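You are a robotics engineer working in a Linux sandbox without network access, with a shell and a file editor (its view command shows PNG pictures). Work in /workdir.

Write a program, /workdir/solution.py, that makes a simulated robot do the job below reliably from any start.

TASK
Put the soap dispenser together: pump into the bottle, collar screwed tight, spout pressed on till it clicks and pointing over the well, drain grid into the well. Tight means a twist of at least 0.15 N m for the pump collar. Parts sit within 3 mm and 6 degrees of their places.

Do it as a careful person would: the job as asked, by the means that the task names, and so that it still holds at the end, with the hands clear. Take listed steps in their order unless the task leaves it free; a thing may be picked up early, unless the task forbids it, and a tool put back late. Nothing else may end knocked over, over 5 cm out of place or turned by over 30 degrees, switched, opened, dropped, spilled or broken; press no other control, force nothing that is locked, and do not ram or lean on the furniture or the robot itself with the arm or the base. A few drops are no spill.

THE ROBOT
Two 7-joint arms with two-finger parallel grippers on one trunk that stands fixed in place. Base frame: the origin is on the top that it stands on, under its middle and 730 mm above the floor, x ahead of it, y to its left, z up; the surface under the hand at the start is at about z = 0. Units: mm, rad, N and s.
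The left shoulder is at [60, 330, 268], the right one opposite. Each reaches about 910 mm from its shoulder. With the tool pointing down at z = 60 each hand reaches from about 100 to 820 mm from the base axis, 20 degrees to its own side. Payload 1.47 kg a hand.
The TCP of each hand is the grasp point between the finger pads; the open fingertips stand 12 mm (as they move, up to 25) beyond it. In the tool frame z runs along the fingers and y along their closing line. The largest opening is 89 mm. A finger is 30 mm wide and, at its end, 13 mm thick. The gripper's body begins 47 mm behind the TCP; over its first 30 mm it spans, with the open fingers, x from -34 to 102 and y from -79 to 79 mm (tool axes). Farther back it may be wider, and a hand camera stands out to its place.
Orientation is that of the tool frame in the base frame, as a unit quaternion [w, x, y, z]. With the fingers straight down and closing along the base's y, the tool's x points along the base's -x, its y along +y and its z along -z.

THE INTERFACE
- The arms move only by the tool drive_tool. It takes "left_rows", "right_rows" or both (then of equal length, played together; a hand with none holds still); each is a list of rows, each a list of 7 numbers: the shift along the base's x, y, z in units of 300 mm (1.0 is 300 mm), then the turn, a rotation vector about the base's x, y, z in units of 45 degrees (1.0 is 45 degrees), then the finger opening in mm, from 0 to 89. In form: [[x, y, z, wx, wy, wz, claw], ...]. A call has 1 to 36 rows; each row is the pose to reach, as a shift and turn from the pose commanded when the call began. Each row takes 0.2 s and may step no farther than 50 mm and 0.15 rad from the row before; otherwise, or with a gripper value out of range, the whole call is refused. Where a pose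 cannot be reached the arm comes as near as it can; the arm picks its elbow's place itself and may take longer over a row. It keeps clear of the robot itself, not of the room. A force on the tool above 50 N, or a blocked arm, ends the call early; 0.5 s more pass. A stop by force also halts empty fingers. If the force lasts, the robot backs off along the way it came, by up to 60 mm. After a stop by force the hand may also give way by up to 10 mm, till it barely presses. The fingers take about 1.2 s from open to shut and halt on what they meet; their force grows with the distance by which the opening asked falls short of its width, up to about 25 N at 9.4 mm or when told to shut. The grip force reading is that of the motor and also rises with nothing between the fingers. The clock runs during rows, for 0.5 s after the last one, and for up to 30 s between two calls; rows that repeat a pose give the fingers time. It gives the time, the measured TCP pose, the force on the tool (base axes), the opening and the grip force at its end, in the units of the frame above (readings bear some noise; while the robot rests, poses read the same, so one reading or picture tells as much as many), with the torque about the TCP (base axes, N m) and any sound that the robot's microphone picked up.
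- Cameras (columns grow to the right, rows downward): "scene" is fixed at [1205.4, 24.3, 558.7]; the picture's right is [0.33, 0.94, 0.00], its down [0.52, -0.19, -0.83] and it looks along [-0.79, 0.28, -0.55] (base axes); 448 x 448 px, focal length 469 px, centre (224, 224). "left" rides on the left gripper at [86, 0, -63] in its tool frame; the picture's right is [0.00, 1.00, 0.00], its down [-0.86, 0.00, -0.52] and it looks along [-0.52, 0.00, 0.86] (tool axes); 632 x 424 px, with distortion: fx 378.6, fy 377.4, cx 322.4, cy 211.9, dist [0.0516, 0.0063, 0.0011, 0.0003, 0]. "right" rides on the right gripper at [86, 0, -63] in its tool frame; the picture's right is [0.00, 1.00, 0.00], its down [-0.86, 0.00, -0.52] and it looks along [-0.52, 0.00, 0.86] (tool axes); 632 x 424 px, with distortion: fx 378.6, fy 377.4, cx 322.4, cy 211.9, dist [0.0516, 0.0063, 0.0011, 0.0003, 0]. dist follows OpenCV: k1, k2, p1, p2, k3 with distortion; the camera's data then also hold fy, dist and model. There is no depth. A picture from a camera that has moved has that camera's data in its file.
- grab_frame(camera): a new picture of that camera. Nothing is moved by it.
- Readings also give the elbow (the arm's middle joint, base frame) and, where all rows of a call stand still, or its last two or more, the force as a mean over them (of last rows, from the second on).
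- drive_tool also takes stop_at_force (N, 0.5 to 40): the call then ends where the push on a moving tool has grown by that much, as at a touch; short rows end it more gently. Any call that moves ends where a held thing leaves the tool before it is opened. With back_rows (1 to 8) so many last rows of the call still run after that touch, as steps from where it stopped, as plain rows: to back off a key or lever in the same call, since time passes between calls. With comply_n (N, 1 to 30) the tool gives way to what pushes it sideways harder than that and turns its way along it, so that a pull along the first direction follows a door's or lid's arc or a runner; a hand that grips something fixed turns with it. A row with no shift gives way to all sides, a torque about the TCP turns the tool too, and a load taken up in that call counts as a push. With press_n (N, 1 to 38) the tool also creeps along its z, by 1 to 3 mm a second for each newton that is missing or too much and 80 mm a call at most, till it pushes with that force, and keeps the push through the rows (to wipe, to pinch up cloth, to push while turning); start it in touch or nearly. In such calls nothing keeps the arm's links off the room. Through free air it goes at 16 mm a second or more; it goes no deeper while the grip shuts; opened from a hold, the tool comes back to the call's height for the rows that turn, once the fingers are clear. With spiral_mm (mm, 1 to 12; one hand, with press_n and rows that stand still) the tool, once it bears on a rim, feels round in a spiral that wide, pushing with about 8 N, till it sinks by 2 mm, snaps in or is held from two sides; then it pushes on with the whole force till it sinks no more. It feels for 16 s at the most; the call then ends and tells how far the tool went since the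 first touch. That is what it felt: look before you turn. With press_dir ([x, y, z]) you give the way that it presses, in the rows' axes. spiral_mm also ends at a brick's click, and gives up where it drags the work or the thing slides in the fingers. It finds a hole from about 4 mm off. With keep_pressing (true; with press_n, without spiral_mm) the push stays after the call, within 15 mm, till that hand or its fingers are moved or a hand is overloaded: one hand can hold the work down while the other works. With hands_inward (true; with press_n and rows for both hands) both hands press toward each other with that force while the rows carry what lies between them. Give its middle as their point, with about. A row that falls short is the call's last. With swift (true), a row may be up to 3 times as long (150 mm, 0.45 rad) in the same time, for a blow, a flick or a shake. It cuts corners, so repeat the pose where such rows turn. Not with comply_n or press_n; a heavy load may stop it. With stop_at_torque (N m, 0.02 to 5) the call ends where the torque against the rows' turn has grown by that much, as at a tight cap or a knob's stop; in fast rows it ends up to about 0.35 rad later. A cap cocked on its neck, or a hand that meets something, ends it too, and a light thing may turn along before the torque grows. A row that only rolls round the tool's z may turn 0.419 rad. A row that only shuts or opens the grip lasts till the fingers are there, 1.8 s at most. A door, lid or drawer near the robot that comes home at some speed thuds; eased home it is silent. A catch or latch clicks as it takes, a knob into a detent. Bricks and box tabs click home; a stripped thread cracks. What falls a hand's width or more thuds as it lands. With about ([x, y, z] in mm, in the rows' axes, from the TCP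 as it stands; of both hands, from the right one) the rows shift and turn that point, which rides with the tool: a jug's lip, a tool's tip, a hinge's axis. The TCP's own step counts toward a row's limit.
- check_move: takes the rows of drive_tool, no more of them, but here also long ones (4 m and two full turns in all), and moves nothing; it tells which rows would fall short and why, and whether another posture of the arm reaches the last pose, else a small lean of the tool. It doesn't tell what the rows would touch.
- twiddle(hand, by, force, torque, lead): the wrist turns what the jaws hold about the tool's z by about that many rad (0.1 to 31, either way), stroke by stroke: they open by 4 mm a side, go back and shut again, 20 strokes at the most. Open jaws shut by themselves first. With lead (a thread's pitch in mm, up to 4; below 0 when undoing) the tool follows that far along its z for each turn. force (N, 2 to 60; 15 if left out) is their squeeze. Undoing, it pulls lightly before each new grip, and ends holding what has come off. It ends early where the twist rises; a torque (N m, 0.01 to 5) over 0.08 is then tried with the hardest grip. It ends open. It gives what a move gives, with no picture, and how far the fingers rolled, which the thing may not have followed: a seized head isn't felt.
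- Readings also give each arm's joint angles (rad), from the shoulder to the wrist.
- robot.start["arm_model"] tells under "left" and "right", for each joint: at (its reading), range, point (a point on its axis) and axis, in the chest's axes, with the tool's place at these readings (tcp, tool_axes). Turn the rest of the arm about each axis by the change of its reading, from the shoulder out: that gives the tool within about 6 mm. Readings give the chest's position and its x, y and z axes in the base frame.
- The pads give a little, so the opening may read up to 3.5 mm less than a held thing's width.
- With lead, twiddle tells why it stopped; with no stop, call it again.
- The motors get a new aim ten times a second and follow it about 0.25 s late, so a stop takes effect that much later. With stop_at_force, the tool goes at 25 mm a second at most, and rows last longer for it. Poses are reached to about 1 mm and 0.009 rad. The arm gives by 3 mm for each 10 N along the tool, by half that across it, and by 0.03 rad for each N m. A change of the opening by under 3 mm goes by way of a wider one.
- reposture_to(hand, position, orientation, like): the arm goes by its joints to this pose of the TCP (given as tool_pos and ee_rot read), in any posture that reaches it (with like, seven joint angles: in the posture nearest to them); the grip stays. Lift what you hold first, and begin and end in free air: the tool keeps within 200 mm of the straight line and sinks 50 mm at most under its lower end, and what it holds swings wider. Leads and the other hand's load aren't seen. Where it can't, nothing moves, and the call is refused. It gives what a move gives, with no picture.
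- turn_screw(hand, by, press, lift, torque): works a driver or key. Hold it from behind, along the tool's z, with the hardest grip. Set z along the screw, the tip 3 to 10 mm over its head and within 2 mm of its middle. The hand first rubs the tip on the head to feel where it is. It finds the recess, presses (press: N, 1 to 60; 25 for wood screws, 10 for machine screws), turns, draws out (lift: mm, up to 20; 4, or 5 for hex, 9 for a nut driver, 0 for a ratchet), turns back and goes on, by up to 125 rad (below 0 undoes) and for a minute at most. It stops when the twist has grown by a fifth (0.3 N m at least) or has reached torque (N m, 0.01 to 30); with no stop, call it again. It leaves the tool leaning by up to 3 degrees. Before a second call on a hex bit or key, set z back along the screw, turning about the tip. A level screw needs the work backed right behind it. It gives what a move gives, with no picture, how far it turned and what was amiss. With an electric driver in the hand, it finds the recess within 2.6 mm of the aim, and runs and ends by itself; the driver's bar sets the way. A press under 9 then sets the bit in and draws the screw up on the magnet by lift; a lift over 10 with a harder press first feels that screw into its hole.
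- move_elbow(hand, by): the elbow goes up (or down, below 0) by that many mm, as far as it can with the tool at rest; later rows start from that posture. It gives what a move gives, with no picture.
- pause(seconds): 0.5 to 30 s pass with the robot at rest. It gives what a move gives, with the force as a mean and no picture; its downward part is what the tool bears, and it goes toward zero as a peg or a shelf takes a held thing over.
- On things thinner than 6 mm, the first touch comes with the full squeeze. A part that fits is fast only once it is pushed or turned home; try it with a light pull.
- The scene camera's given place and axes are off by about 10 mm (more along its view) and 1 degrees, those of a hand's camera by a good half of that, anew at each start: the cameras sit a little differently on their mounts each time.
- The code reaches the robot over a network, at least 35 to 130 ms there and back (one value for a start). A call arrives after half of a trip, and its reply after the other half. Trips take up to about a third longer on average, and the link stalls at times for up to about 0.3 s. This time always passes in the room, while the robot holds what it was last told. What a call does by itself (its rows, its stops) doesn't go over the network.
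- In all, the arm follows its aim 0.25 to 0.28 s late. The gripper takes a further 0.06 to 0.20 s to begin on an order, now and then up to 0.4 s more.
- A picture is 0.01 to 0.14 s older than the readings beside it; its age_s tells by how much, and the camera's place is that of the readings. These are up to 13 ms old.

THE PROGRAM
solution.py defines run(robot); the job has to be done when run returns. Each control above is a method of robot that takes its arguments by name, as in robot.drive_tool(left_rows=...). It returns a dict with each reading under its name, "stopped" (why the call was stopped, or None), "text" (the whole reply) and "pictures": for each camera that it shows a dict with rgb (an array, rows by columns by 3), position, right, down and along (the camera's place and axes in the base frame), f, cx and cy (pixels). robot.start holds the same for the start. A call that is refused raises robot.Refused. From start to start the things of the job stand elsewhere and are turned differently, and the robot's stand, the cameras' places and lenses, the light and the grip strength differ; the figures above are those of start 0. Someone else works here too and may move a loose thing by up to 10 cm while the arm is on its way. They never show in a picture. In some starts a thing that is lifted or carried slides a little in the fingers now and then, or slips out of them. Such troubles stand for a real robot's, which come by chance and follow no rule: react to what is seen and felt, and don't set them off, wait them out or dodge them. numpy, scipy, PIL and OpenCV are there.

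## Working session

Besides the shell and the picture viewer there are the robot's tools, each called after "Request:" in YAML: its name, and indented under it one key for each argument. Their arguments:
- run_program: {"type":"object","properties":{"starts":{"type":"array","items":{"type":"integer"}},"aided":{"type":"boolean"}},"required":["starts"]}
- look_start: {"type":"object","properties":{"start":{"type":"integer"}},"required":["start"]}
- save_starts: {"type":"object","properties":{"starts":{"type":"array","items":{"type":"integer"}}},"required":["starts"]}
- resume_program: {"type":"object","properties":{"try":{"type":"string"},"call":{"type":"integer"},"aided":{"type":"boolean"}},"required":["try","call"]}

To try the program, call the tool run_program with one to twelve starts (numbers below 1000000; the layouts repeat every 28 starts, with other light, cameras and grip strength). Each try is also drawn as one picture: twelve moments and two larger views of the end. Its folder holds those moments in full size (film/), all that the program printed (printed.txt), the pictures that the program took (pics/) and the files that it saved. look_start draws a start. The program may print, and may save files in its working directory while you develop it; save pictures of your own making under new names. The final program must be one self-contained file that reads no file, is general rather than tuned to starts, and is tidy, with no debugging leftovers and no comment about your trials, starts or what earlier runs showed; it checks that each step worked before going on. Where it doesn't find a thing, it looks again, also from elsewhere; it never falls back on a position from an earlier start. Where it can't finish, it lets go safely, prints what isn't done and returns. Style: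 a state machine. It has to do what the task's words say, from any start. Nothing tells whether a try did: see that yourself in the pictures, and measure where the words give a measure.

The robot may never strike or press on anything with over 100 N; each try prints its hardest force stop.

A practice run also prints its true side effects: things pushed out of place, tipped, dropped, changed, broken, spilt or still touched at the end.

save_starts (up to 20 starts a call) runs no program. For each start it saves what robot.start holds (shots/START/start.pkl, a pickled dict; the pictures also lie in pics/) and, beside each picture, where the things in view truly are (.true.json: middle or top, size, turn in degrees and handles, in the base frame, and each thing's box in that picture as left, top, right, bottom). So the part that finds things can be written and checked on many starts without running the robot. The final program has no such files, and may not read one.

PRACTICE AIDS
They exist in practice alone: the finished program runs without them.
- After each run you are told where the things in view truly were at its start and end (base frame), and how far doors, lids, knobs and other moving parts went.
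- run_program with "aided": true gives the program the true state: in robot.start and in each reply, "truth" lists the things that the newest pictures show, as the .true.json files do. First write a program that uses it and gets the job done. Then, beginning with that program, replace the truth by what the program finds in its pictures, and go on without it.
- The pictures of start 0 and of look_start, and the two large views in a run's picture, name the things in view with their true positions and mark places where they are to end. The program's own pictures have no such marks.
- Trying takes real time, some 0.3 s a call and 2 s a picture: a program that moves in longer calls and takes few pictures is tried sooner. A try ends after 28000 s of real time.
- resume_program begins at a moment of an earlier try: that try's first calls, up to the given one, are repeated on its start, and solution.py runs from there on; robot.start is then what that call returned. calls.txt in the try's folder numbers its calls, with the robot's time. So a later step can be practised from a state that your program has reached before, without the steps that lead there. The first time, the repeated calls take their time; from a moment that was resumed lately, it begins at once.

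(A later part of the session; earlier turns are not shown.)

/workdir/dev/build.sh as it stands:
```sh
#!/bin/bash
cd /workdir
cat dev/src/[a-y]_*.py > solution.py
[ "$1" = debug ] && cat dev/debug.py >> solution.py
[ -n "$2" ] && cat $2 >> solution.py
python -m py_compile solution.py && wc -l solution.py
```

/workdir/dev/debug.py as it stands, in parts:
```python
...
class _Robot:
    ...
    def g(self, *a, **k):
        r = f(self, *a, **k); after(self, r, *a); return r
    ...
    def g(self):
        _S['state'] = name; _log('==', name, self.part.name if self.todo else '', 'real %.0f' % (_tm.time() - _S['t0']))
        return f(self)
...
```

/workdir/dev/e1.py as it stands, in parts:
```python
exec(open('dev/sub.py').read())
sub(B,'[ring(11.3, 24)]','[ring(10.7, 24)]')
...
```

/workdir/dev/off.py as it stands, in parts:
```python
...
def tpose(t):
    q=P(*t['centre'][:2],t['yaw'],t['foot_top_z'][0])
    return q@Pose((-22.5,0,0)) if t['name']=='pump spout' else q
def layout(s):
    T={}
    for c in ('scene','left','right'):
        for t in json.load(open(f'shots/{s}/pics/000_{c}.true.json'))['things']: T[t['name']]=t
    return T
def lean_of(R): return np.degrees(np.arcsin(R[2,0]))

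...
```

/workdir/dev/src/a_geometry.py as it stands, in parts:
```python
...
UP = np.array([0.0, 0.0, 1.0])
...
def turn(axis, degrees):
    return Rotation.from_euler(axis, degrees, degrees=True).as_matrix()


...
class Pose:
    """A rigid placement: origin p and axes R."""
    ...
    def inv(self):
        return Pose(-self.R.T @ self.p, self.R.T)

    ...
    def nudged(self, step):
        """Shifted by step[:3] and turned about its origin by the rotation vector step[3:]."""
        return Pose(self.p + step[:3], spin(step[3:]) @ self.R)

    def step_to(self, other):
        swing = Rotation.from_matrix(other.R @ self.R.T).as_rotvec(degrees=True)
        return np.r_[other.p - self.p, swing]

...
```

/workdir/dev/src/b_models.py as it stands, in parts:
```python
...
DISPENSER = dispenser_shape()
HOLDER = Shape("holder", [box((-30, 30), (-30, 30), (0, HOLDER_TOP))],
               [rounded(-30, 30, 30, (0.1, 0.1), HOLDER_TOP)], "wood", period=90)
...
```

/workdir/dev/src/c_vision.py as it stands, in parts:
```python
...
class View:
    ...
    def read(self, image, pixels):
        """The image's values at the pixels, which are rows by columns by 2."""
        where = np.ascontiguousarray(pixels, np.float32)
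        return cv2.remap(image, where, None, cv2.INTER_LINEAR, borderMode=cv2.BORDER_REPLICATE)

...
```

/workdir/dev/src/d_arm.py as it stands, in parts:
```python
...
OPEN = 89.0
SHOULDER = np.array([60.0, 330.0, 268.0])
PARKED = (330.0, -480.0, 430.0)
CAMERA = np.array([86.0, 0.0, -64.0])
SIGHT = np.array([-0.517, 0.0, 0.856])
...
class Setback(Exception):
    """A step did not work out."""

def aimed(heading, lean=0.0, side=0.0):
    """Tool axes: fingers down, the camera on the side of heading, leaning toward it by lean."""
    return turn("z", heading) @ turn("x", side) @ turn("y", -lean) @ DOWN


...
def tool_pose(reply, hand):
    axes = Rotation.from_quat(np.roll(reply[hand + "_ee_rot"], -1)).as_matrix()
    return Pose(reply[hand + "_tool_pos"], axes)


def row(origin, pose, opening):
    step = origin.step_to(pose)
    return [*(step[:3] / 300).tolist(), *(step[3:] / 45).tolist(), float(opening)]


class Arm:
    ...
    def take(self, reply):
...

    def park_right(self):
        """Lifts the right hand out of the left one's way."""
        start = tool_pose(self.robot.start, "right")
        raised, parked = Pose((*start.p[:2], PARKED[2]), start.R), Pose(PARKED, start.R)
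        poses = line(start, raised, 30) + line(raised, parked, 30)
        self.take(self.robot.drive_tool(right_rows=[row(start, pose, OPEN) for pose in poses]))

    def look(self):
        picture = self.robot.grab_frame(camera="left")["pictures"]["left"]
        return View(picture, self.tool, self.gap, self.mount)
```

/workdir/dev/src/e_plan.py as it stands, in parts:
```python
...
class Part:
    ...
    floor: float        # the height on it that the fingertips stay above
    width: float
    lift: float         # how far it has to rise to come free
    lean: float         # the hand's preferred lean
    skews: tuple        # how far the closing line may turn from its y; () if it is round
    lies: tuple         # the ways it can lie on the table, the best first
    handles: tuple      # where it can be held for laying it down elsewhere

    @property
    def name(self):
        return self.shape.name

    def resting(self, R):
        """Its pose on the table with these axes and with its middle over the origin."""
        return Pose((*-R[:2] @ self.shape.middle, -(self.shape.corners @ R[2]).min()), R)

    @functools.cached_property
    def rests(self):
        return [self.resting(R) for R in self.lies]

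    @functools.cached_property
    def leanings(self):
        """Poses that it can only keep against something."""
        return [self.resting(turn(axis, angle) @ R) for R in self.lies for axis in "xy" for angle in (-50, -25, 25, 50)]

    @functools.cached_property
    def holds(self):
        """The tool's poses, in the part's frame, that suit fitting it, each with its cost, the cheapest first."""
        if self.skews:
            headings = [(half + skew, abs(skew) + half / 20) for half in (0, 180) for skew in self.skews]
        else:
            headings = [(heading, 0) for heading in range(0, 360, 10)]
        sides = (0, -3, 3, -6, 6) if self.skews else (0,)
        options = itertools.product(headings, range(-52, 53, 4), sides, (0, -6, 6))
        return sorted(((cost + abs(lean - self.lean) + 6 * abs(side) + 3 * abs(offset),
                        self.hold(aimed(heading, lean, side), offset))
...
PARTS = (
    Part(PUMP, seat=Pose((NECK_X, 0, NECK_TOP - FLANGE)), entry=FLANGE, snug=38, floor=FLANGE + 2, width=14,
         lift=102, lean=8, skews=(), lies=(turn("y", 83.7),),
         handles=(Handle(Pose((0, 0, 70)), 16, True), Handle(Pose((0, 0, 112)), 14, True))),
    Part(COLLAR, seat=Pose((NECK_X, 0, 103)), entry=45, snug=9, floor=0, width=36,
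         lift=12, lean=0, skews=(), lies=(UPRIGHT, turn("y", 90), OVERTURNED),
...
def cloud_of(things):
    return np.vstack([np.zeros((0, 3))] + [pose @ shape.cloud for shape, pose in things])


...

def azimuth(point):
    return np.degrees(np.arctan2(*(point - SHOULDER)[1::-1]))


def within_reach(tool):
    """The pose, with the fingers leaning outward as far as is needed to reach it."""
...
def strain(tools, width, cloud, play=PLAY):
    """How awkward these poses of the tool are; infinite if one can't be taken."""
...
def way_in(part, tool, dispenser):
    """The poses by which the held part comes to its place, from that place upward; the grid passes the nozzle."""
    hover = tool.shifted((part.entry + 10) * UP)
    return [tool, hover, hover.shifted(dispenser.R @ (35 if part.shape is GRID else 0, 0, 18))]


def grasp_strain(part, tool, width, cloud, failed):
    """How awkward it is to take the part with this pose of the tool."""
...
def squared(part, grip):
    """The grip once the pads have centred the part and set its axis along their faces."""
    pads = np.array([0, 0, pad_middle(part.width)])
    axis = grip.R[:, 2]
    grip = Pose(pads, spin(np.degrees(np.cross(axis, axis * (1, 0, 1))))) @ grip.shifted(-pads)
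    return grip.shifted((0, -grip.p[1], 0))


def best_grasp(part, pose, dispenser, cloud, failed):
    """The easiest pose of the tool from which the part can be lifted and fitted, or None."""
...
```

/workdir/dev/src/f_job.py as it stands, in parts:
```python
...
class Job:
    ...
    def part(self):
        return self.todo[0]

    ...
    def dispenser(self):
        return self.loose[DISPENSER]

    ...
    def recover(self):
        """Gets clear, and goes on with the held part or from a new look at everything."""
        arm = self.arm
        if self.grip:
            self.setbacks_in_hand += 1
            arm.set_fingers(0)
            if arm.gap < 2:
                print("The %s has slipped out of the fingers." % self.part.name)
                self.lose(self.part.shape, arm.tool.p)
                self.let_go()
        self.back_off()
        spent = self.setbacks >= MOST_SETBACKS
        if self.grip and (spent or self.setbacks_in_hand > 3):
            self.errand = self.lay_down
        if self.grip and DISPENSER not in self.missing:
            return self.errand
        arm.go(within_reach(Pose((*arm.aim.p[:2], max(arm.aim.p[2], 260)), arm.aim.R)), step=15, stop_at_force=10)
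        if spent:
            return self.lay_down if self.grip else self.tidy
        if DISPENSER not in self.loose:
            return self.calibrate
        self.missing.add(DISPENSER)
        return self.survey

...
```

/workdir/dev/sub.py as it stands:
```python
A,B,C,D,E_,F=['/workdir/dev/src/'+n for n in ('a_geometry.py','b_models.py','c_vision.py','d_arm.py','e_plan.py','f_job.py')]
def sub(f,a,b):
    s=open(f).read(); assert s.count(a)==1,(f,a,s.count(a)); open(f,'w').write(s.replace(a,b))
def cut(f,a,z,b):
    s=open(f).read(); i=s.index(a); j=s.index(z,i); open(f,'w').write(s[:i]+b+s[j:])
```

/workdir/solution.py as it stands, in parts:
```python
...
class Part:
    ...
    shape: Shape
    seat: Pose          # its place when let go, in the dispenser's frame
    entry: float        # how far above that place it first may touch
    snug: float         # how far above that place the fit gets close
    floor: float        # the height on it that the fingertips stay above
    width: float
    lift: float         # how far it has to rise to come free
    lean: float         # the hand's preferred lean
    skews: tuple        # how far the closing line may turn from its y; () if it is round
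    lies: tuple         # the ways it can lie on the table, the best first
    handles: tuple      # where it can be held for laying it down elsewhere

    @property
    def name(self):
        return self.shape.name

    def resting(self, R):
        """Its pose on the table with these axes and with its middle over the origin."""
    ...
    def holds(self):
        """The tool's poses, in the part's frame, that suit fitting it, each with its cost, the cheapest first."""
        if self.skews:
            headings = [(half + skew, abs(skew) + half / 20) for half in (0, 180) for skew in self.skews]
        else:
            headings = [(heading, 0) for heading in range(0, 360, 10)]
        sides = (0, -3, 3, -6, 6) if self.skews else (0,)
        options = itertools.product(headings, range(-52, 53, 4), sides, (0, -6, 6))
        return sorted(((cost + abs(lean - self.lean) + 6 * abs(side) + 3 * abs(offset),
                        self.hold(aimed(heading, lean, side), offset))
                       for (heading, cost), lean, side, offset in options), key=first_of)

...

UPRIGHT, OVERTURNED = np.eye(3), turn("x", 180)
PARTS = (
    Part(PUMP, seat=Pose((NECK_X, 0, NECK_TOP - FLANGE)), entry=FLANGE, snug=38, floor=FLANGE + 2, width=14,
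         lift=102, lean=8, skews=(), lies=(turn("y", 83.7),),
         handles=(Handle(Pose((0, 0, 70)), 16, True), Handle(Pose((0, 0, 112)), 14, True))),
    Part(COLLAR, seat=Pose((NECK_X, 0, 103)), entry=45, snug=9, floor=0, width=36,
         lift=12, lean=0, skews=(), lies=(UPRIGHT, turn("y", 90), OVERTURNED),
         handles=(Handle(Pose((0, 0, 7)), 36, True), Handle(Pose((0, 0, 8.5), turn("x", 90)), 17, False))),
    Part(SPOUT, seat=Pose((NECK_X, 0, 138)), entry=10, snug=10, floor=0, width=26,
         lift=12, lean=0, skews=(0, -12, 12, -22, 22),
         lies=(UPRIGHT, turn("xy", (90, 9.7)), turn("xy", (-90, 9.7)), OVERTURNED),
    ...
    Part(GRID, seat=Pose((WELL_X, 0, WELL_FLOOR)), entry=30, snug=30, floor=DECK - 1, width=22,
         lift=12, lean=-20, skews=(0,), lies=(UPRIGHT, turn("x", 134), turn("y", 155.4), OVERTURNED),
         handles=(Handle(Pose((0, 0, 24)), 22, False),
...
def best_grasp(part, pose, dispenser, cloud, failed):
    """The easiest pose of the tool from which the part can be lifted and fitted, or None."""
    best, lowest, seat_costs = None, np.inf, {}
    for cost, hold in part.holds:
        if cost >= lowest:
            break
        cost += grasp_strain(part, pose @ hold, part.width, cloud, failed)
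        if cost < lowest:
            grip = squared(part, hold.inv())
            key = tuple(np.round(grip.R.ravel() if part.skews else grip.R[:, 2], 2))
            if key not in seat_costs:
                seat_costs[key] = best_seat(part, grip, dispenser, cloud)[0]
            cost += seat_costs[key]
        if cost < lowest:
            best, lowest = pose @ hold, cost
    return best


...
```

```bash
cd /workdir; python - <<'EOF'
exec(open('dev/sub.py').read())
sub(D, 'PARKED = (330.0, -480.0, 430.0)\n', 'RIGHT_SHOULDER = SHOULDER * (1, -1, 1)\nPARKED = np.array([330.0, -480.0, 430.0])\n')
cut(D, '    def park_right(self):', '    def look(self):', '''    @property
    def right(self):
        return tool_pose(self.reply, "right")

    @property
    def parked(self):
        return np.linalg.norm(self.right.p - PARKED) < 60

    def park_right(self):
        """Lifts the right hand and swings it about its shoulder, out of the left one's way."""
        for shares in ((0.25, 0.25, 1, 0, 0, 0.25), (1, 1, 1, 0, 0, 1)):
            start = self.right
            swing = azimuth(PARKED, RIGHT_SHOULDER) - azimuth(start.p, RIGHT_SHOULDER)
            step = np.r_[PARKED - start.p, swing * UP] * shares
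            rows = [row(start, start.nudged(step * k / 15), OPEN) for k in range(1, 16)]
            self.take(self.robot.drive_tool(right_rows=rows))
        if not self.parked:
            raise Setback("the right hand did not get out of the way")

''')
sub(E_, '''def azimuth(point):
    return np.degrees(np.arctan2(*(point - SHOULDER)[1::-1]))


''', '')
sub(D, 'def aimed(heading', '''def azimuth(point, shoulder=SHOULDER):
    return np.degrees(np.arctan2(*(point - shoulder)[1::-1]))


def aimed(heading''')
sub(F, '''        if DISPENSER not in self.loose:
            return self.calibrate
''', '''        if DISPENSER not in self.loose:
            return self.calibrate if arm.parked else self.prepare
''')
EOF
cat > dev/t40.py <<'EOF'
exec(open('/workdir/dev/off.py').read())
import re
G=PARTS[3]
orig=best_seat
for s in [*range(28),*range(2000,2020)]:
    T=layout(s)
    if not all(k in T for k in ('soap dispenser','pump holder','drain grid')): print(s,'incomplete'); continue
    D=tpose(T['soap dispenser']); H=tpose(T['pump holder']); g=tpose(T['drain grid'])
    things=[(DISPENSER,D),(HOLDER,H)]+[(p.shape,D@p.seat) for p in PARTS[:3]]
    cloud=cloud_of(things); out=[]
    for flip in (0,180):
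        def best_seat(part,grip,dispenser,cloud):
            seat=dispenser@part.seat@Pose(R=turn('z',flip))
            return strain(way_in(part,seat@grip.inv(),dispenser),part.width,cloud),seat
        tool=best_grasp(G,g,D,cloud,[])
        if tool is None: out.append('none'); continue
        hold=g.inv()@tool; c0=[c for c,h in G.holds if np.linalg.norm(h.step_to(hold))<1e-3][0]
        a=grasp_strain(G,tool,22,cloud,[]); b=best_seat(G,squared(G,hold.inv()),D,cloud)[0]
        out.append('%5.1f (hold %4.1f grasp %4.1f seat %4.1f lean %4.0f)'%(c0+a+b,c0,a,b,lean_of(hold.R)))
    print(s,g.p[:2],round(g.yaw),round(D.yaw),' | '.join(out),flush=True)
EOF
timeout 560 python dev/t40.py
```

```text
0 [739. 443.] 87 79  23.0 (hold  0.0 grasp 19.2 seat  3.8 lean  -20) |  18.9 (hold  9.0 grasp  6.1 seat  3.8 lean  -20)
1 [732. 372.] 88 98   8.8 (hold  0.0 grasp  4.2 seat  4.6 lean  -20) |  18.4 (hold  9.0 grasp  4.8 seat  4.6 lean  -20)
2 [664. 497.] 78 86   7.3 (hold  0.0 grasp  3.1 seat  4.2 lean  -20) |  27.5 (hold  9.0 grasp 14.3 seat  4.2 lean  -20)
3 [734. 332.] 82 88  10.3 (hold  0.0 grasp  6.2 seat  4.1 lean  -20) |  68.0 (hold 45.0 grasp 18.9 seat  4.1 lean  -20)
4 [750. 424.] 95 76  19.7 (hold  0.0 grasp 16.1 seat  3.6 lean  -20) |  21.9 (hold  9.0 grasp  9.3 seat  3.6 lean  -20)
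5 [656. 495.] 80 90   7.8 (hold  0.0 grasp  3.2 seat  4.6 lean  -20) |  26.8 (hold  9.0 grasp 13.2 seat  4.6 lean  -20)
6 [743. 345.] 95 90   9.2 (hold  0.0 grasp  4.7 seat  4.5 lean  -20) |  21.1 (hold  9.0 grasp  7.6 seat  4.5 lean  -20)
7 [655. 480.] 133 94  19.8 (hold  0.0 grasp 15.1 seat  4.7 lean  -20) |  16.8 (hold  9.0 grasp  3.0 seat  4.7 lean  -20)
8 [601. 501.] 72 90   7.2 (hold  0.0 grasp  2.7 seat  4.5 lean  -20) |  32.3 (hold  9.0 grasp 18.8 seat  4.5 lean  -20)
9 [642. 495.] 103 87   8.5 (hold  0.0 grasp  4.3 seat  4.2 lean  -20) |  17.8 (hold  9.0 grasp  4.6 seat  4.2 lean  -20)
10 [733. 322.] 106 92  12.7 (hold  0.0 grasp  8.4 seat  4.3 lean  -20) |  28.2 (hold  9.0 grasp 14.9 seat  4.3 lean  -20)
11 [712. 483.] 69 91  29.7 (hold  4.0 grasp 19.1 seat  6.6 lean  -16) |  31.3 (hold  9.0 grasp 18.1 seat  4.2 lean  -20)
12 [605. 516.] 83 83   7.2 (hold  0.0 grasp  3.2 seat  4.0 lean  -20) |  26.4 (hold  9.0 grasp 13.4 seat  4.0 lean  -20)
13 [730. 389.] 98 99  10.4 (hold  0.0 grasp  4.6 seat  5.8 lean  -20) |  19.1 (hold  9.0 grasp  4.3 seat  5.8 lean  -20)
14 [684. 506.] 116 85   9.3 (hold  0.0 grasp  5.0 seat  4.3 lean  -20) |  17.2 (hold  9.0 grasp  4.0 seat  4.3 lean  -20)
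15 [661. 479.] 110 93   9.4 (hold  0.0 grasp  4.8 seat  4.7 lean  -20) |  17.8 (hold  9.0 grasp  4.2 seat  4.7 lean  -20)
16 [602. 469.] 90 82   7.9 (hold  0.0 grasp  3.8 seat  4.2 lean  -20) |  20.3 (hold  9.0 grasp  7.1 seat  4.2 lean  -20)
17 [717. 375.] 110 89  12.2 (hold  0.0 grasp  8.1 seat  4.1 lean  -20) |  17.3 (hold  9.0 grasp  4.2 seat  4.1 lean  -20)
18 [711. 429.] 79 85  13.7 (hold  4.0 grasp  3.5 seat  6.2 lean  -16) |  22.9 (hold  9.0 grasp 10.0 seat  3.9 lean  -20)
19 [664. 503.] 108 85   8.9 (hold  0.0 grasp  4.6 seat  4.3 lean  -20) |  17.6 (hold  9.0 grasp  4.4 seat  4.3 lean  -20)
20 [741. 404.] 94 89  10.8 (hold  0.0 grasp  6.7 seat  4.1 lean  -20) |  17.7 (hold  9.0 grasp  4.6 seat  4.1 lean  -20)
21 [724. 364.] 69 94  18.7 (hold  0.0 grasp 14.3 seat  4.4 lean  -20) |  25.8 (hold  9.0 grasp 12.4 seat  4.4 lean  -20)
22 incomplete
23 [715. 357.] 86 95   8.7 (hold  0.0 grasp  4.2 seat  4.5 lean  -20) |  18.3 (hold  9.0 grasp  4.8 seat  4.5 lean  -20)
24 [721. 493.] 94 93  20.1 (hold  0.0 grasp 15.7 seat  4.5 lean  -20) |  18.4 (hold  9.0 grasp  5.0 seat  4.5 lean  -20)
25 [721. 447.] 114 83  10.7 (hold  0.0 grasp  6.9 seat  3.8 lean  -20) |  25.6 (hold 13.0 grasp  6.5 seat  6.1 lean  -16)
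26 [741. 450.] 90 95  23.1 (hold  0.0 grasp 18.6 seat  4.4 lean  -20) |  18.4 (hold  9.0 grasp  5.0 seat  4.4 lean  -20)
27 [735. 358.] 111 87  14.0 (hold  0.0 grasp  9.5 seat  4.5 lean  -20) |  29.1 (hold  9.0 grasp 15.6 seat  4.5 lean  -20)
2000 [605. 516.] 83 83   7.2 (hold  0.0 grasp  3.2 seat  4.0 lean  -20) |  26.4 (hold  9.0 grasp 13.4 seat  4.0 lean  -20)
2001 [731. 389.] 98 99  10.4 (hold  0.0 grasp  4.6 seat  5.8 lean  -20) |  19.1 (hold  9.0 grasp  4.3 seat  5.8 lean  -20)
2002 [683. 506.] 116 85   9.3 (hold  0.0 grasp  5.0 seat  4.3 lean  -20) |  17.2 (hold  9.0 grasp  4.0 seat  4.3 lean  -20)
2003 [661. 479.] 110 93   9.4 (hold  0.0 grasp  4.8 seat  4.7 lean  -20) |  17.8 (hold  9.0 grasp  4.2 seat  4.7 lean  -20)
2004 [602. 469.] 90 82   7.9 (hold  0.0 grasp  3.8 seat  4.2 lean  -20) |  20.3 (hold  9.0 grasp  7.1 seat  4.2 lean  -20)
2005 [717. 375.] 110 89  12.2 (hold  0.0 grasp  8.1 seat  4.1 lean  -20) |  17.3 (hold  9.0 grasp  4.2 seat  4.1 lean  -20)
2006 [710. 429.] 79 85  12.8 (hold  0.0 grasp  8.9 seat  3.9 lean  -20) |  23.0 (hold  9.0 grasp 10.1 seat  3.9 lean  -20)
2007 [664. 503.] 108 85   8.9 (hold  0.0 grasp  4.6 seat  4.3 lean  -20) |  17.6 (hold  9.0 grasp  4.4 seat  4.3 lean  -20)
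2008 [741. 404.] 94 89  10.8 (hold  0.0 grasp  6.7 seat  4.1 lean  -20) |  17.7 (hold  9.0 grasp  4.6 seat  4.1 lean  -20)
2009 [724. 364.] 69 94  18.7 (hold  0.0 grasp 14.3 seat  4.4 lean  -20) |  25.8 (hold  9.0 grasp 12.4 seat  4.4 lean  -20)
2010 [646. 507.] 91 91   8.1 (hold  0.0 grasp  3.7 seat  4.4 lean  -20) |  21.3 (hold  9.0 grasp  7.9 seat  4.4 lean  -20)
2011 [715. 357.] 86 95   8.7 (hold  0.0 grasp  4.2 seat  4.5 lean  -20) |  18.3 (hold  9.0 grasp  4.8 seat  4.5 lean  -20)
2012 [721. 493.] 94 93  20.1 (hold  0.0 grasp 15.7 seat  4.5 lean  -20) |  18.4 (hold  9.0 grasp  5.0 seat  4.5 lean  -20)
2013 [721. 447.] 114 83  10.7 (hold  0.0 grasp  6.9 seat  3.8 lean  -20) |  25.6 (hold 13.0 grasp  6.5 seat  6.1 lean  -16)
2014 [740. 450.] 90 95  22.1 (hold  0.0 grasp 17.7 seat  4.4 lean  -20) |  18.4 (hold  9.0 grasp  5.0 seat  4.4 lean  -20)
2015 [735. 358.] 111 87  14.0 (hold  0.0 grasp  9.5 seat  4.5 lean  -20) |  29.1 (hold  9.0 grasp 15.6 seat  4.5 lean  -20)
2016 [739. 443.] 87 79  23.0 (hold  0.0 grasp 19.2 seat  3.8 lean  -20) |  18.9 (hold  9.0 grasp  6.1 seat  3.8 lean  -20)
2017 [732. 372.] 88 98   8.8 (hold  0.0 grasp  4.2 seat  4.6 lean  -20) |  18.4 (hold  9.0 grasp  4.8 seat  4.6 lean  -20)
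2018 [664. 497.] 78 86   7.3 (hold  0.0 grasp  3.1 seat  4.2 lean  -20) |  27.5 (hold  9.0 grasp 14.3 seat  4.2 lean  -20)
2019 [734. 332.] 82 88  10.3 (hold  0.0 grasp  6.2 seat  4.1 lean  -20) |  68.0 (hold 45.0 grasp 18.9 seat  4.1 lean  -20)
```

```bash
cd /workdir; python - <<'EOF'
exec(open('dev/sub.py').read())
sub(E_, "    skews: tuple        # how far the closing line may turn from its y; () if it is round\n",
        "    headings: dict      # the headings of the hand about it, each with its cost\n")
cut(E_, "        if self.skews:\n            headings", "        return sorted(((cost + abs(lean", '''        sides = (0, -3, 3, -6, 6) if self.shape.period else (0,)
        options = itertools.product(self.headings.items(), range(-52, 53, 4), sides, (0, -6, 6))
''')
sub(E_, 'UPRIGHT, OVERTURNED = np.eye(3), turn("x", 180)\n', '''UPRIGHT, OVERTURNED = np.eye(3), turn("x", 180)
ALL_ROUND = dict.fromkeys(range(0, 360, 10), 0)
ACROSS_NOZZLE = {half + skew: abs(skew) + half / 20 for half in (0, 180) for skew in (0, -12, 12, -22, 22)}
''')
sub(E_, "lean=8, skews=(),", "lean=8, headings=ALL_ROUND,")
sub(E_, "lean=0, skews=(),", "lean=0, headings=ALL_ROUND,")
sub(E_, "skews=(0, -12, 12, -22, 22),", "headings=ACROSS_NOZZLE,")
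sub(E_, '''lean=-20, skews=(0,), lies=(''', '''lean=-20, headings={0: 0, 180: 30},
         lies=(''')
sub(E_, "if part.skews else", "if part.shape.period else")
EOF
grep -n skews dev/src/*.py; dev/build.sh; awk 'length>120' solution.py; dev/build.sh debug
```

```text
1665 solution.py
1735 solution.py
```

Request:
run_program:
  starts: [60,22,56,52,64,65,66,67,68,69,70,71]
  aided: true

```text
start 60: the program ran to its end; ended at 448 s after 131 calls; force stops 0; side effects: none; picture: runs/033_start60/film.png
truly, at the start (base frame, mm): soap dispenser middle [605.0, 329.0, 53.0], turned 76.0 degrees; soap pump middle [636.0, 108.0, 73.0], turned 77.0 degrees; drain grid middle [750.0, 424.0, 17.0], turned 95.0 degrees; pump collar middle [649.0, 13.0, 9.0], turned 62.0 degrees; pump spout middle [735.0, 200.0, 12.0], turned 101.0 degrees; pump holder middle [636.0, 108.0, 48.0], turned 77.0 degrees; tea towel middle [452.0, -20.0, 3.0]; egg middle [418.0, 317.0, 26.0], turned 77.0 degrees; egg middle [418.0, 267.0, 26.0], turned 77.0 degrees; side plate middle [420.0, 300.0, 10.0], turned 90.0 degrees; mug middle [170.0, 220.0, 48.0], turned -130.0 degrees; measuring jug middle [200.0, -20.0, 73.0], turned -120.0 degrees
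truly, at the end (base frame, mm): soap dispenser middle [606.0, 329.0, 53.0], turned 74.0 degrees; soap pump middle [590.0, 273.0, 81.0], turned 89.0 degrees; drain grid middle [617.0, 366.0, 25.0], turned 74.0 degrees; pump collar middle [590.0, 273.0, 102.0], turned 110.0 degrees; pump spout middle [596.0, 295.0, 150.0], turned 74.0 degrees; pump holder middle [636.0, 108.0, 48.0], turned 77.0 degrees; egg middle [418.0, 317.0, 26.0], turned 77.0 degrees; egg middle [418.0, 267.0, 26.0], turned 77.0 degrees; spray bottle middle [470.0, -360.0, 135.0], turned -150.0 degrees; side plate middle [420.0, 300.0, 10.0], turned 90.0 degrees

start 22: the program ran to its end; ended at 505 s after 152 calls; force stops 0; side effects: none; picture: runs/033_start22/film.png
truly, at the start (base frame, mm): soap dispenser middle [602.0, 319.0, 53.0], turned 91.0 degrees; soap pump middle [609.0, 100.0, 73.0], turned 88.0 degrees; drain grid middle [647.0, 507.0, 17.0], turned 91.0 degrees; pump collar middle [762.0, 74.0, 9.0], turned 76.0 degrees; pump spout middle [717.0, 324.0, 12.0], turned 62.0 degrees; spray bottle trigger middle [502.0, -342.0, 225.0], turned to -0.0 degrees (shut 0.0, open 20.0); spray bottle middle [470.0, -360.0, 135.0], turned -150.0 degrees; egg middle [418.0, 317.0, 26.0], turned 77.0 degrees; egg middle [418.0, 267.0, 26.0], turned 77.0 degrees; side plate middle [420.0, 300.0, 10.0], turned 90.0 degrees; kitchen scale middle [240.0, -280.0, 9.0], turned -90.0 degrees
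truly, at the end (base frame, mm): soap dispenser middle [603.0, 319.0, 53.0], turned 88.0 degrees; soap pump middle [602.0, 261.0, 81.0], turned 110.0 degrees; drain grid middle [605.0, 356.0, 25.0], turned 88.0 degrees; pump collar middle [601.0, 261.0, 102.0], turned 84.0 degrees; pump spout middle [602.0, 283.0, 150.0], turned 88.0 degrees; spray bottle trigger middle [502.0, -342.0, 225.0], turned to -0.0 degrees (shut 0.0, open 20.0); pump holder middle [609.0, 100.0, 48.0], turned 88.0 degrees; egg middle [418.0, 317.0, 26.0], turned 77.0 degrees; egg middle [418.0, 267.0, 26.0], turned 77.0 degrees; spray bottle middle [470.0, -360.0, 135.0], turned -150.0 degrees; side plate middle [420.0, 300.0, 10.0], turned 90.0 degrees
truly, parts that move: spray bottle trigger turns from 0 (shut) to 20 (open) degrees: -0 at the start, -0 to -0 on the way, -0 at the end
Setback: the grid is not where it was

start 56: the program ran to its end; ended at 440 s after 143 calls; force stops 0; side effects: none; picture: runs/033_start56/film.png
truly, at the start (base frame, mm): soap dispenser middle [609.0, 323.0, 53.0], turned 79.0 degrees; soap pump middle [632.0, 140.0, 73.0], turned 99.0 degrees; drain grid middle [739.0, 443.0, 17.0], turned 87.0 degrees; pump collar middle [737.0, 69.0, 9.0], turned 110.0 degrees; pump spout middle [726.0, 262.0, 12.0], turned 71.0 degrees; egg middle [418.0, 317.0, 26.0], turned 77.0 degrees; tea towel middle [452.0, -20.0, 3.0]; egg middle [418.0, 267.0, 26.0], turned 77.0 degrees; side plate middle [420.0, 300.0, 10.0], turned 90.0 degrees; pump holder middle [632.0, 140.0, 48.0], turned 99.0 degrees; measuring jug middle [200.0, -20.0, 73.0], turned -120.0 degrees; spray bottle trigger middle [502.0, -341.0, 225.0], turned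 to -0.0 degrees (shut 0.0, open 20.0); mug middle [170.0, 220.0, 48.0], turned -130.0 degrees; spray bottle middle [470.0, -360.0, 135.0], turned -150.0 degrees; kitchen scale middle [240.0, -280.0, 9.0], turned -90.0 degrees
truly, at the end (base frame, mm): soap dispenser middle [609.0, 323.0, 53.0], turned 78.0 degrees; soap pump middle [597.0, 266.0, 81.0], turned 107.0 degrees; drain grid middle [619.0, 360.0, 25.0], turned 77.0 degrees; pump collar middle [597.0, 266.0, 102.0], turned 120.0 degrees; pump spout middle [602.0, 288.0, 150.0], turned 76.0 degrees; spray bottle trigger middle [502.0, -341.0, 225.0], turned to -0.0 degrees (shut 0.0, open 20.0); pump holder middle [632.0, 140.0, 48.0], turned 99.0 degrees; egg middle [418.0, 317.0, 26.0], turned 77.0 degrees; spray bottle middle [470.0, -360.0, 135.0], turned -150.0 degrees; egg middle [418.0, 267.0, 26.0], turned 77.0 degrees; side plate middle [420.0, 300.0, 10.0], turned 90.0 degrees
truly, parts that move: spray bottle trigger turns from 0 (shut) to 20 (open) degrees: -0 at the start, -0 to -0 on the way, -0 at the end

start 52: the program ran to its end; ended at 423 s after 136 calls; force stops 0; side effects: none; picture: runs/033_start52/film.png
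truly, at the start (base frame, mm): soap dispenser middle [616.0, 324.0, 53.0], turned 93.0 degrees; soap pump middle [626.0, 73.0, 73.0], turned 73.0 degrees; drain grid middle [721.0, 493.0, 17.0], turned 94.0 degrees; pump collar middle [723.0, -19.0, 9.0], turned 115.0 degrees; pump spout middle [711.0, 140.0, 12.0], turned 69.0 degrees; egg middle [418.0, 317.0, 26.0], turned 77.0 degrees; egg middle [418.0, 267.0, 26.0], turned 77.0 degrees; side plate middle [420.0, 300.0, 10.0], turned 90.0 degrees; tea towel middle [452.0, -20.0, 3.0]; pump holder middle [626.0, 73.0, 48.0], turned 73.0 degrees; mug middle [170.0, 220.0, 48.0], turned -130.0 degrees; measuring jug middle [200.0, -20.0, 73.0], turned -120.0 degrees; spray bottle middle [470.0, -360.0, 135.0], turned -150.0 degrees
truly, at the end (base frame, mm): soap dispenser middle [618.0, 323.0, 53.0], turned 89.0 degrees; soap pump middle [616.0, 266.0, 81.0], turned 74.0 degrees; drain grid middle [618.0, 363.0, 25.0], turned 88.0 degrees; pump collar middle [617.0, 265.0, 102.0], turned 124.0 degrees; pump spout middle [617.0, 289.0, 150.0], turned 89.0 degrees; egg middle [418.0, 317.0, 26.0], turned 77.0 degrees; spray bottle middle [470.0, -360.0, 135.0], turned -150.0 degrees; egg middle [418.0, 267.0, 26.0], turned 77.0 degrees; pump holder middle [626.0, 73.0, 48.0], turned 73.0 degrees; side plate middle [420.0, 300.0, 10.0], turned 90.0 degrees

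start 64: the program ran to its end; ended at 447 s after 135 calls; force stops 0; side effects: none; picture: runs/033_start64/film.png
truly, at the start (base frame, mm): soap dispenser middle [579.0, 277.0, 53.0], turned 90.0 degrees; soap pump middle [733.0, 92.0, 73.0], turned 112.0 degrees; drain grid middle [601.0, 501.0, 17.0], turned 72.0 degrees; pump collar middle [631.0, 41.0, 9.0], turned 103.0 degrees; pump spout middle [743.0, 201.0, 12.0], turned 135.0 degrees; egg middle [418.0, 317.0, 26.0], turned 77.0 degrees; egg middle [418.0, 267.0, 26.0], turned 77.0 degrees; side plate middle [420.0, 300.0, 10.0], turned 90.0 degrees; tea towel middle [452.0, -20.0, 3.0]; mug middle [170.0, 220.0, 48.0], turned -130.0 degrees; spray bottle trigger middle [502.0, -341.0, 225.0], turned to -0.0 degrees (shut 0.0, open 20.0); measuring jug middle [200.0, -20.0, 73.0], turned -120.0 degrees; pump holder middle [733.0, 92.0, 48.0], turned 112.0 degrees; spray bottle middle [470.0, -360.0, 135.0], turned -150.0 degrees
truly, at the end (base frame, mm): soap dispenser middle [580.0, 277.0, 53.0], turned 89.0 degrees; soap pump middle [579.0, 219.0, 81.0], turned 118.0 degrees; drain grid middle [579.0, 316.0, 25.0], turned 89.0 degrees; pump collar middle [579.0, 219.0, 102.0], turned 106.0 degrees; pump spout middle [579.0, 241.0, 150.0], turned 89.0 degrees; spray bottle trigger middle [502.0, -341.0, 225.0], turned to -0.0 degrees (shut 0.0, open 20.0); egg middle [418.0, 317.0, 26.0], turned 77.0 degrees; pump holder middle [733.0, 92.0, 48.0], turned 112.0 degrees; spray bottle middle [470.0, -360.0, 135.0], turned -150.0 degrees; egg middle [418.0, 267.0, 26.0], turned 77.0 degrees; side plate middle [420.0, 300.0, 10.0], turned 90.0 degrees
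truly, parts that move: spray bottle trigger turns from 0 (shut) to 20 (open) degrees: -0 at the start, -0 to -0 on the way, -0 at the end

start 65: the program ran to its end; ended at 470 s after 136 calls; force stops 0; side effects: none; picture: runs/033_start65/film.png
truly, at the start (base frame, mm): soap dispenser middle [609.0, 315.0, 53.0], turned 87.0 degrees; soap pump middle [611.0, 86.0, 73.0], turned 83.0 degrees; drain grid middle [642.0, 495.0, 17.0], turned 103.0 degrees; pump collar middle [737.0, 136.0, 9.0], turned 68.0 degrees; pump spout middle [726.0, 307.0, 12.0], turned 112.0 degrees; spray bottle trigger middle [502.0, -341.0, 225.0], turned to -0.0 degrees (shut 0.0, open 20.0); spray bottle middle [470.0, -360.0, 135.0], turned -150.0 degrees; egg middle [418.0, 317.0, 26.0], turned 77.0 degrees; side plate middle [420.0, 300.0, 10.0], turned 90.0 degrees; egg middle [418.0, 267.0, 26.0], turned 77.0 degrees; kitchen scale middle [240.0, -280.0, 9.0], turned -90.0 degrees; mug middle [170.0, 220.0, 48.0], turned -130.0 degrees
truly, at the end (base frame, mm): soap dispenser middle [607.0, 314.0, 53.0], turned 87.0 degrees; soap pump middle [604.0, 256.0, 81.0], turned 102.0 degrees; drain grid middle [609.0, 350.0, 25.0], turned 87.0 degrees; pump collar middle [604.0, 256.0, 102.0], turned 61.0 degrees; pump spout middle [605.0, 279.0, 150.0], turned 86.0 degrees; spray bottle trigger middle [502.0, -341.0, 225.0], turned to -0.0 degrees (shut 0.0, open 20.0); egg middle [418.0, 317.0, 26.0], turned 77.0 degrees; pump holder middle [611.0, 86.0, 48.0], turned 83.0 degrees; spray bottle middle [470.0, -360.0, 135.0], turned -150.0 degrees; egg middle [418.0, 267.0, 26.0], turned 77.0 degrees; side plate middle [420.0, 300.0, 10.0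], turned 90.0 degrees
truly, parts that move: spray bottle trigger turns from 0 (shut) to 20 (open) degrees: -0 at the start, -0 to -0 on the way, -0 at the end

start 66: the simulator could not run this start; take another

start 67: the program ran to its end; ended at 435 s after 133 calls; force stops 0; side effects: none; picture: runs/033_start67/film.png
truly, at the start (base frame, mm): soap dispenser middle [586.0, 343.0, 53.0], turned 91.0 degrees; soap pump middle [655.0, 109.0, 73.0], turned 114.0 degrees; drain grid middle [712.0, 483.0, 17.0], turned 69.0 degrees; pump collar middle [676.0, -24.0, 9.0], turned 110.0 degrees; pump spout middle [710.0, 309.0, 12.0], turned 128.0 degrees; tea towel middle [452.0, -20.0, 3.0]; egg middle [418.0, 317.0, 26.0], turned 77.0 degrees; pump holder middle [655.0, 109.0, 48.0], turned 114.0 degrees; side plate middle [420.0, 300.0, 10.0], turned 90.0 degrees; egg middle [418.0, 267.0, 26.0], turned 77.0 degrees; measuring jug middle [200.0, -20.0, 73.0], turned -120.0 degrees; spray bottle middle [470.0, -360.0, 135.0], turned -150.0 degrees; mug middle [170.0, 220.0, 48.0], turned -130.0 degrees
truly, at the end (base frame, mm): soap dispenser middle [585.0, 343.0, 53.0], turned 90.0 degrees; soap pump middle [586.0, 285.0, 81.0], turned 113.0 degrees; drain grid middle [585.0, 380.0, 25.0], turned 90.0 degrees; pump collar middle [586.0, 285.0, 102.0], turned 125.0 degrees; pump spout middle [586.0, 308.0, 150.0], turned 90.0 degrees; pump holder middle [655.0, 109.0, 48.0], turned 114.0 degrees; egg middle [418.0, 317.0, 26.0], turned 77.0 degrees; spray bottle middle [470.0, -360.0, 135.0], turned -150.0 degrees; egg middle [418.0, 267.0, 26.0], turned 77.0 degrees; side plate middle [420.0, 300.0, 10.0],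 turned 90.0 degrees

start 68: the program ran to its end; ended at 502 s after 164 calls; force stops 0; side effects: none; picture: runs/033_start68/film.png
truly, at the start (base frame, mm): soap dispenser middle [591.0, 316.0, 53.0], turned 83.0 degrees; soap pump middle [620.0, 68.0, 73.0], turned 123.0 degrees; drain grid middle [605.0, 516.0, 17.0], turned 83.0 degrees; pump collar middle [707.0, -23.0, 9.0], turned 67.0 degrees; pump spout middle [759.0, 165.0, 12.0], turned 103.0 degrees; egg middle [418.0, 317.0, 26.0], turned 77.0 degrees; tea towel middle [452.0, -20.0, 3.0]; pump holder middle [620.0, 68.0, 48.0], turned 123.0 degrees; side plate middle [420.0, 300.0, 10.0], turned 90.0 degrees; egg middle [418.0, 267.0, 26.0], turned 77.0 degrees; measuring jug middle [200.0, -20.0, 73.0], turned -120.0 degrees; spray bottle middle [470.0, -360.0, 135.0], turned -150.0 degrees; mug middle [170.0, 220.0, 48.0], turned -130.0 degrees
truly, at the end (base frame, mm): soap dispenser middle [596.0, 316.0, 53.0], turned 78.0 degrees; soap pump middle [584.0, 259.0, 81.0], turned 135.0 degrees; drain grid middle [603.0, 355.0, 25.0], turned 78.0 degrees; pump collar middle [584.0, 259.0, 102.0], turned 69.0 degrees; pump spout middle [589.0, 281.0, 150.0], turned 78.0 degrees; egg middle [418.0, 317.0, 26.0], turned 77.0 degrees; spray bottle middle [470.0, -360.0, 135.0], turned -150.0 degrees; egg middle [418.0, 267.0, 26.0], turned 77.0 degrees; pump holder middle [620.0, 68.0, 48.0], turned 123.0 degrees; side plate middle [420.0, 300.0, 10.0], turned 90.0 degrees
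Setback: the grid is not where it was

start 69: the program ran to its end; ended at 427 s after 131 calls; force stops 0; side effects: none; picture: runs/033_start69/film.png
truly, at the start (base frame, mm): soap dispenser middle [598.0, 264.0, 53.0], turned 99.0 degrees; soap pump middle [621.0, 59.0, 73.0], turned 59.0 degrees; drain grid middle [730.0, 389.0, 17.0], turned 98.0 degrees; pump collar middle [622.0, -44.0, 9.0], turned 79.0 degrees; pump spout middle [724.0, 267.0, 12.0], turned 112.0 degrees; egg middle [418.0, 267.0, 26.0], turned 77.0 degrees; egg middle [418.0, 317.0, 26.0], turned 77.0 degrees; measuring jug middle [200.0, -20.0, 73.0], turned -120.0 degrees; side plate middle [420.0, 300.0, 10.0], turned 90.0 degrees; tea towel middle [452.0, -20.0, 3.0]; mug middle [170.0, 220.0, 48.0], turned -130.0 degrees; pump holder middle [621.0, 59.0, 48.0], turned 59.0 degrees; spray bottle middle [470.0, -360.0, 135.0], turned -150.0 degrees; kitchen scale middle [240.0, -280.0, 9.0], turned -90.0 degrees
truly, at the end (base frame, mm): soap dispenser middle [598.0, 264.0, 53.0], turned 99.0 degrees; soap pump middle [607.0, 206.0, 81.0], turned 84.0 degrees; drain grid middle [592.0, 302.0, 25.0], turned 98.0 degrees; pump collar middle [607.0, 206.0, 102.0], turned 114.0 degrees; pump spout middle [604.0, 229.0, 150.0], turned 98.0 degrees; egg middle [418.0, 317.0, 26.0], turned 77.0 degrees; spray bottle middle [470.0, -360.0, 135.0], turned -150.0 degrees; egg middle [418.0, 267.0, 26.0], turned 77.0 degrees; side plate middle [420.0, 300.0, 10.0], turned 90.0 degrees; pump holder middle [621.0, 59.0, 48.0], turned 59.0 degrees

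start 70: the program ran to its end; ended at 462 s after 133 calls; force stops 0; side effects: none; picture: runs/033_start70/film.png
truly, at the start (base frame, mm): soap dispenser middle [616.0, 282.0, 53.0], turned 85.0 degrees; soap pump middle [652.0, 81.0, 73.0], turned 79.0 degrees; drain grid middle [683.0, 506.0, 17.0], turned 116.0 degrees; pump collar middle [755.0, 67.0, 9.0], turned 93.0 degrees; pump spout middle [711.0, 184.0, 12.0], turned 106.0 degrees; egg middle [418.0, 317.0, 26.0], turned 77.0 degrees; egg middle [418.0, 267.0, 26.0], turned 77.0 degrees; side plate middle [420.0, 300.0, 10.0], turned 90.0 degrees; measuring jug middle [200.0, -20.0, 73.0], turned -120.0 degrees; tea towel middle [452.0, -20.0, 3.0]; mug middle [170.0, 220.0, 48.0], turned -130.0 degrees; pump holder middle [652.0, 81.0, 48.0], turned 79.0 degrees; spray bottle middle [470.0, -360.0, 135.0], turned -150.0 degrees; kitchen scale middle [240.0, -280.0, 9.0], turned -90.0 degrees
truly, at the end (base frame, mm): soap dispenser middle [616.0, 282.0, 53.0], turned 82.0 degrees; soap pump middle [608.0, 224.0, 81.0], turned 82.0 degrees; drain grid middle [621.0, 320.0, 25.0], turned 82.0 degrees; pump collar middle [608.0, 224.0, 102.0], turned 108.0 degrees; pump spout middle [611.0, 247.0, 150.0], turned 83.0 degrees; egg middle [418.0, 317.0, 26.0], turned 77.0 degrees; pump holder middle [652.0, 81.0, 48.0], turned 79.0 degrees; egg middle [418.0, 267.0, 26.0], turned 77.0 degrees; spray bottle middle [470.0, -360.0, 135.0], turned -150.0 degrees; side plate middle [420.0, 300.0, 10.0], turned 90.0 degrees

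start 71: the program ran to its end; ended at 458 s after 137 calls; force stops 0; side effects: none; picture: runs/033_start71/film.png
truly, at the start (base frame, mm): soap dispenser middle [615.0, 282.0, 53.0], turned 93.0 degrees; soap pump middle [706.0, 85.0, 73.0], turned 112.0 degrees; drain grid middle [661.0, 479.0, 17.0], turned 110.0 degrees; pump collar middle [613.0, -17.0, 9.0], turned 67.0 degrees; pump spout middle [617.0, 114.0, 12.0], turned 81.0 degrees; egg middle [418.0, 267.0, 26.0], turned 77.0 degrees; egg middle [418.0, 317.0, 26.0], turned 77.0 degrees; tea towel middle [452.0, -20.0, 3.0]; side plate middle [420.0, 300.0, 10.0], turned 90.0 degrees; mug middle [170.0, 220.0, 48.0], turned -130.0 degrees; measuring jug middle [200.0, -20.0, 73.0], turned -120.0 degrees; pump holder middle [706.0, 85.0, 48.0], turned 112.0 degrees; spray bottle middle [470.0, -360.0, 135.0], turned -150.0 degrees
truly, at the end (base frame, mm): soap dispenser middle [615.0, 282.0, 53.0], turned 93.0 degrees; soap pump middle [618.0, 223.0, 81.0], turned 129.0 degrees; drain grid middle [612.0, 319.0, 25.0], turned 93.0 degrees; pump collar middle [618.0, 224.0, 102.0], turned 81.0 degrees; pump spout middle [617.0, 246.0, 150.0], turned 93.0 degrees; egg middle [418.0, 317.0, 26.0], turned 77.0 degrees; pump holder middle [706.0, 85.0, 48.0], turned 112.0 degrees; spray bottle middle [470.0, -360.0, 135.0], turned -150.0 degrees; egg middle [418.0, 267.0, 26.0], turned 77.0 degrees; side plate middle [420.0, 300.0, 10.0], turned 90.0 degrees
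```

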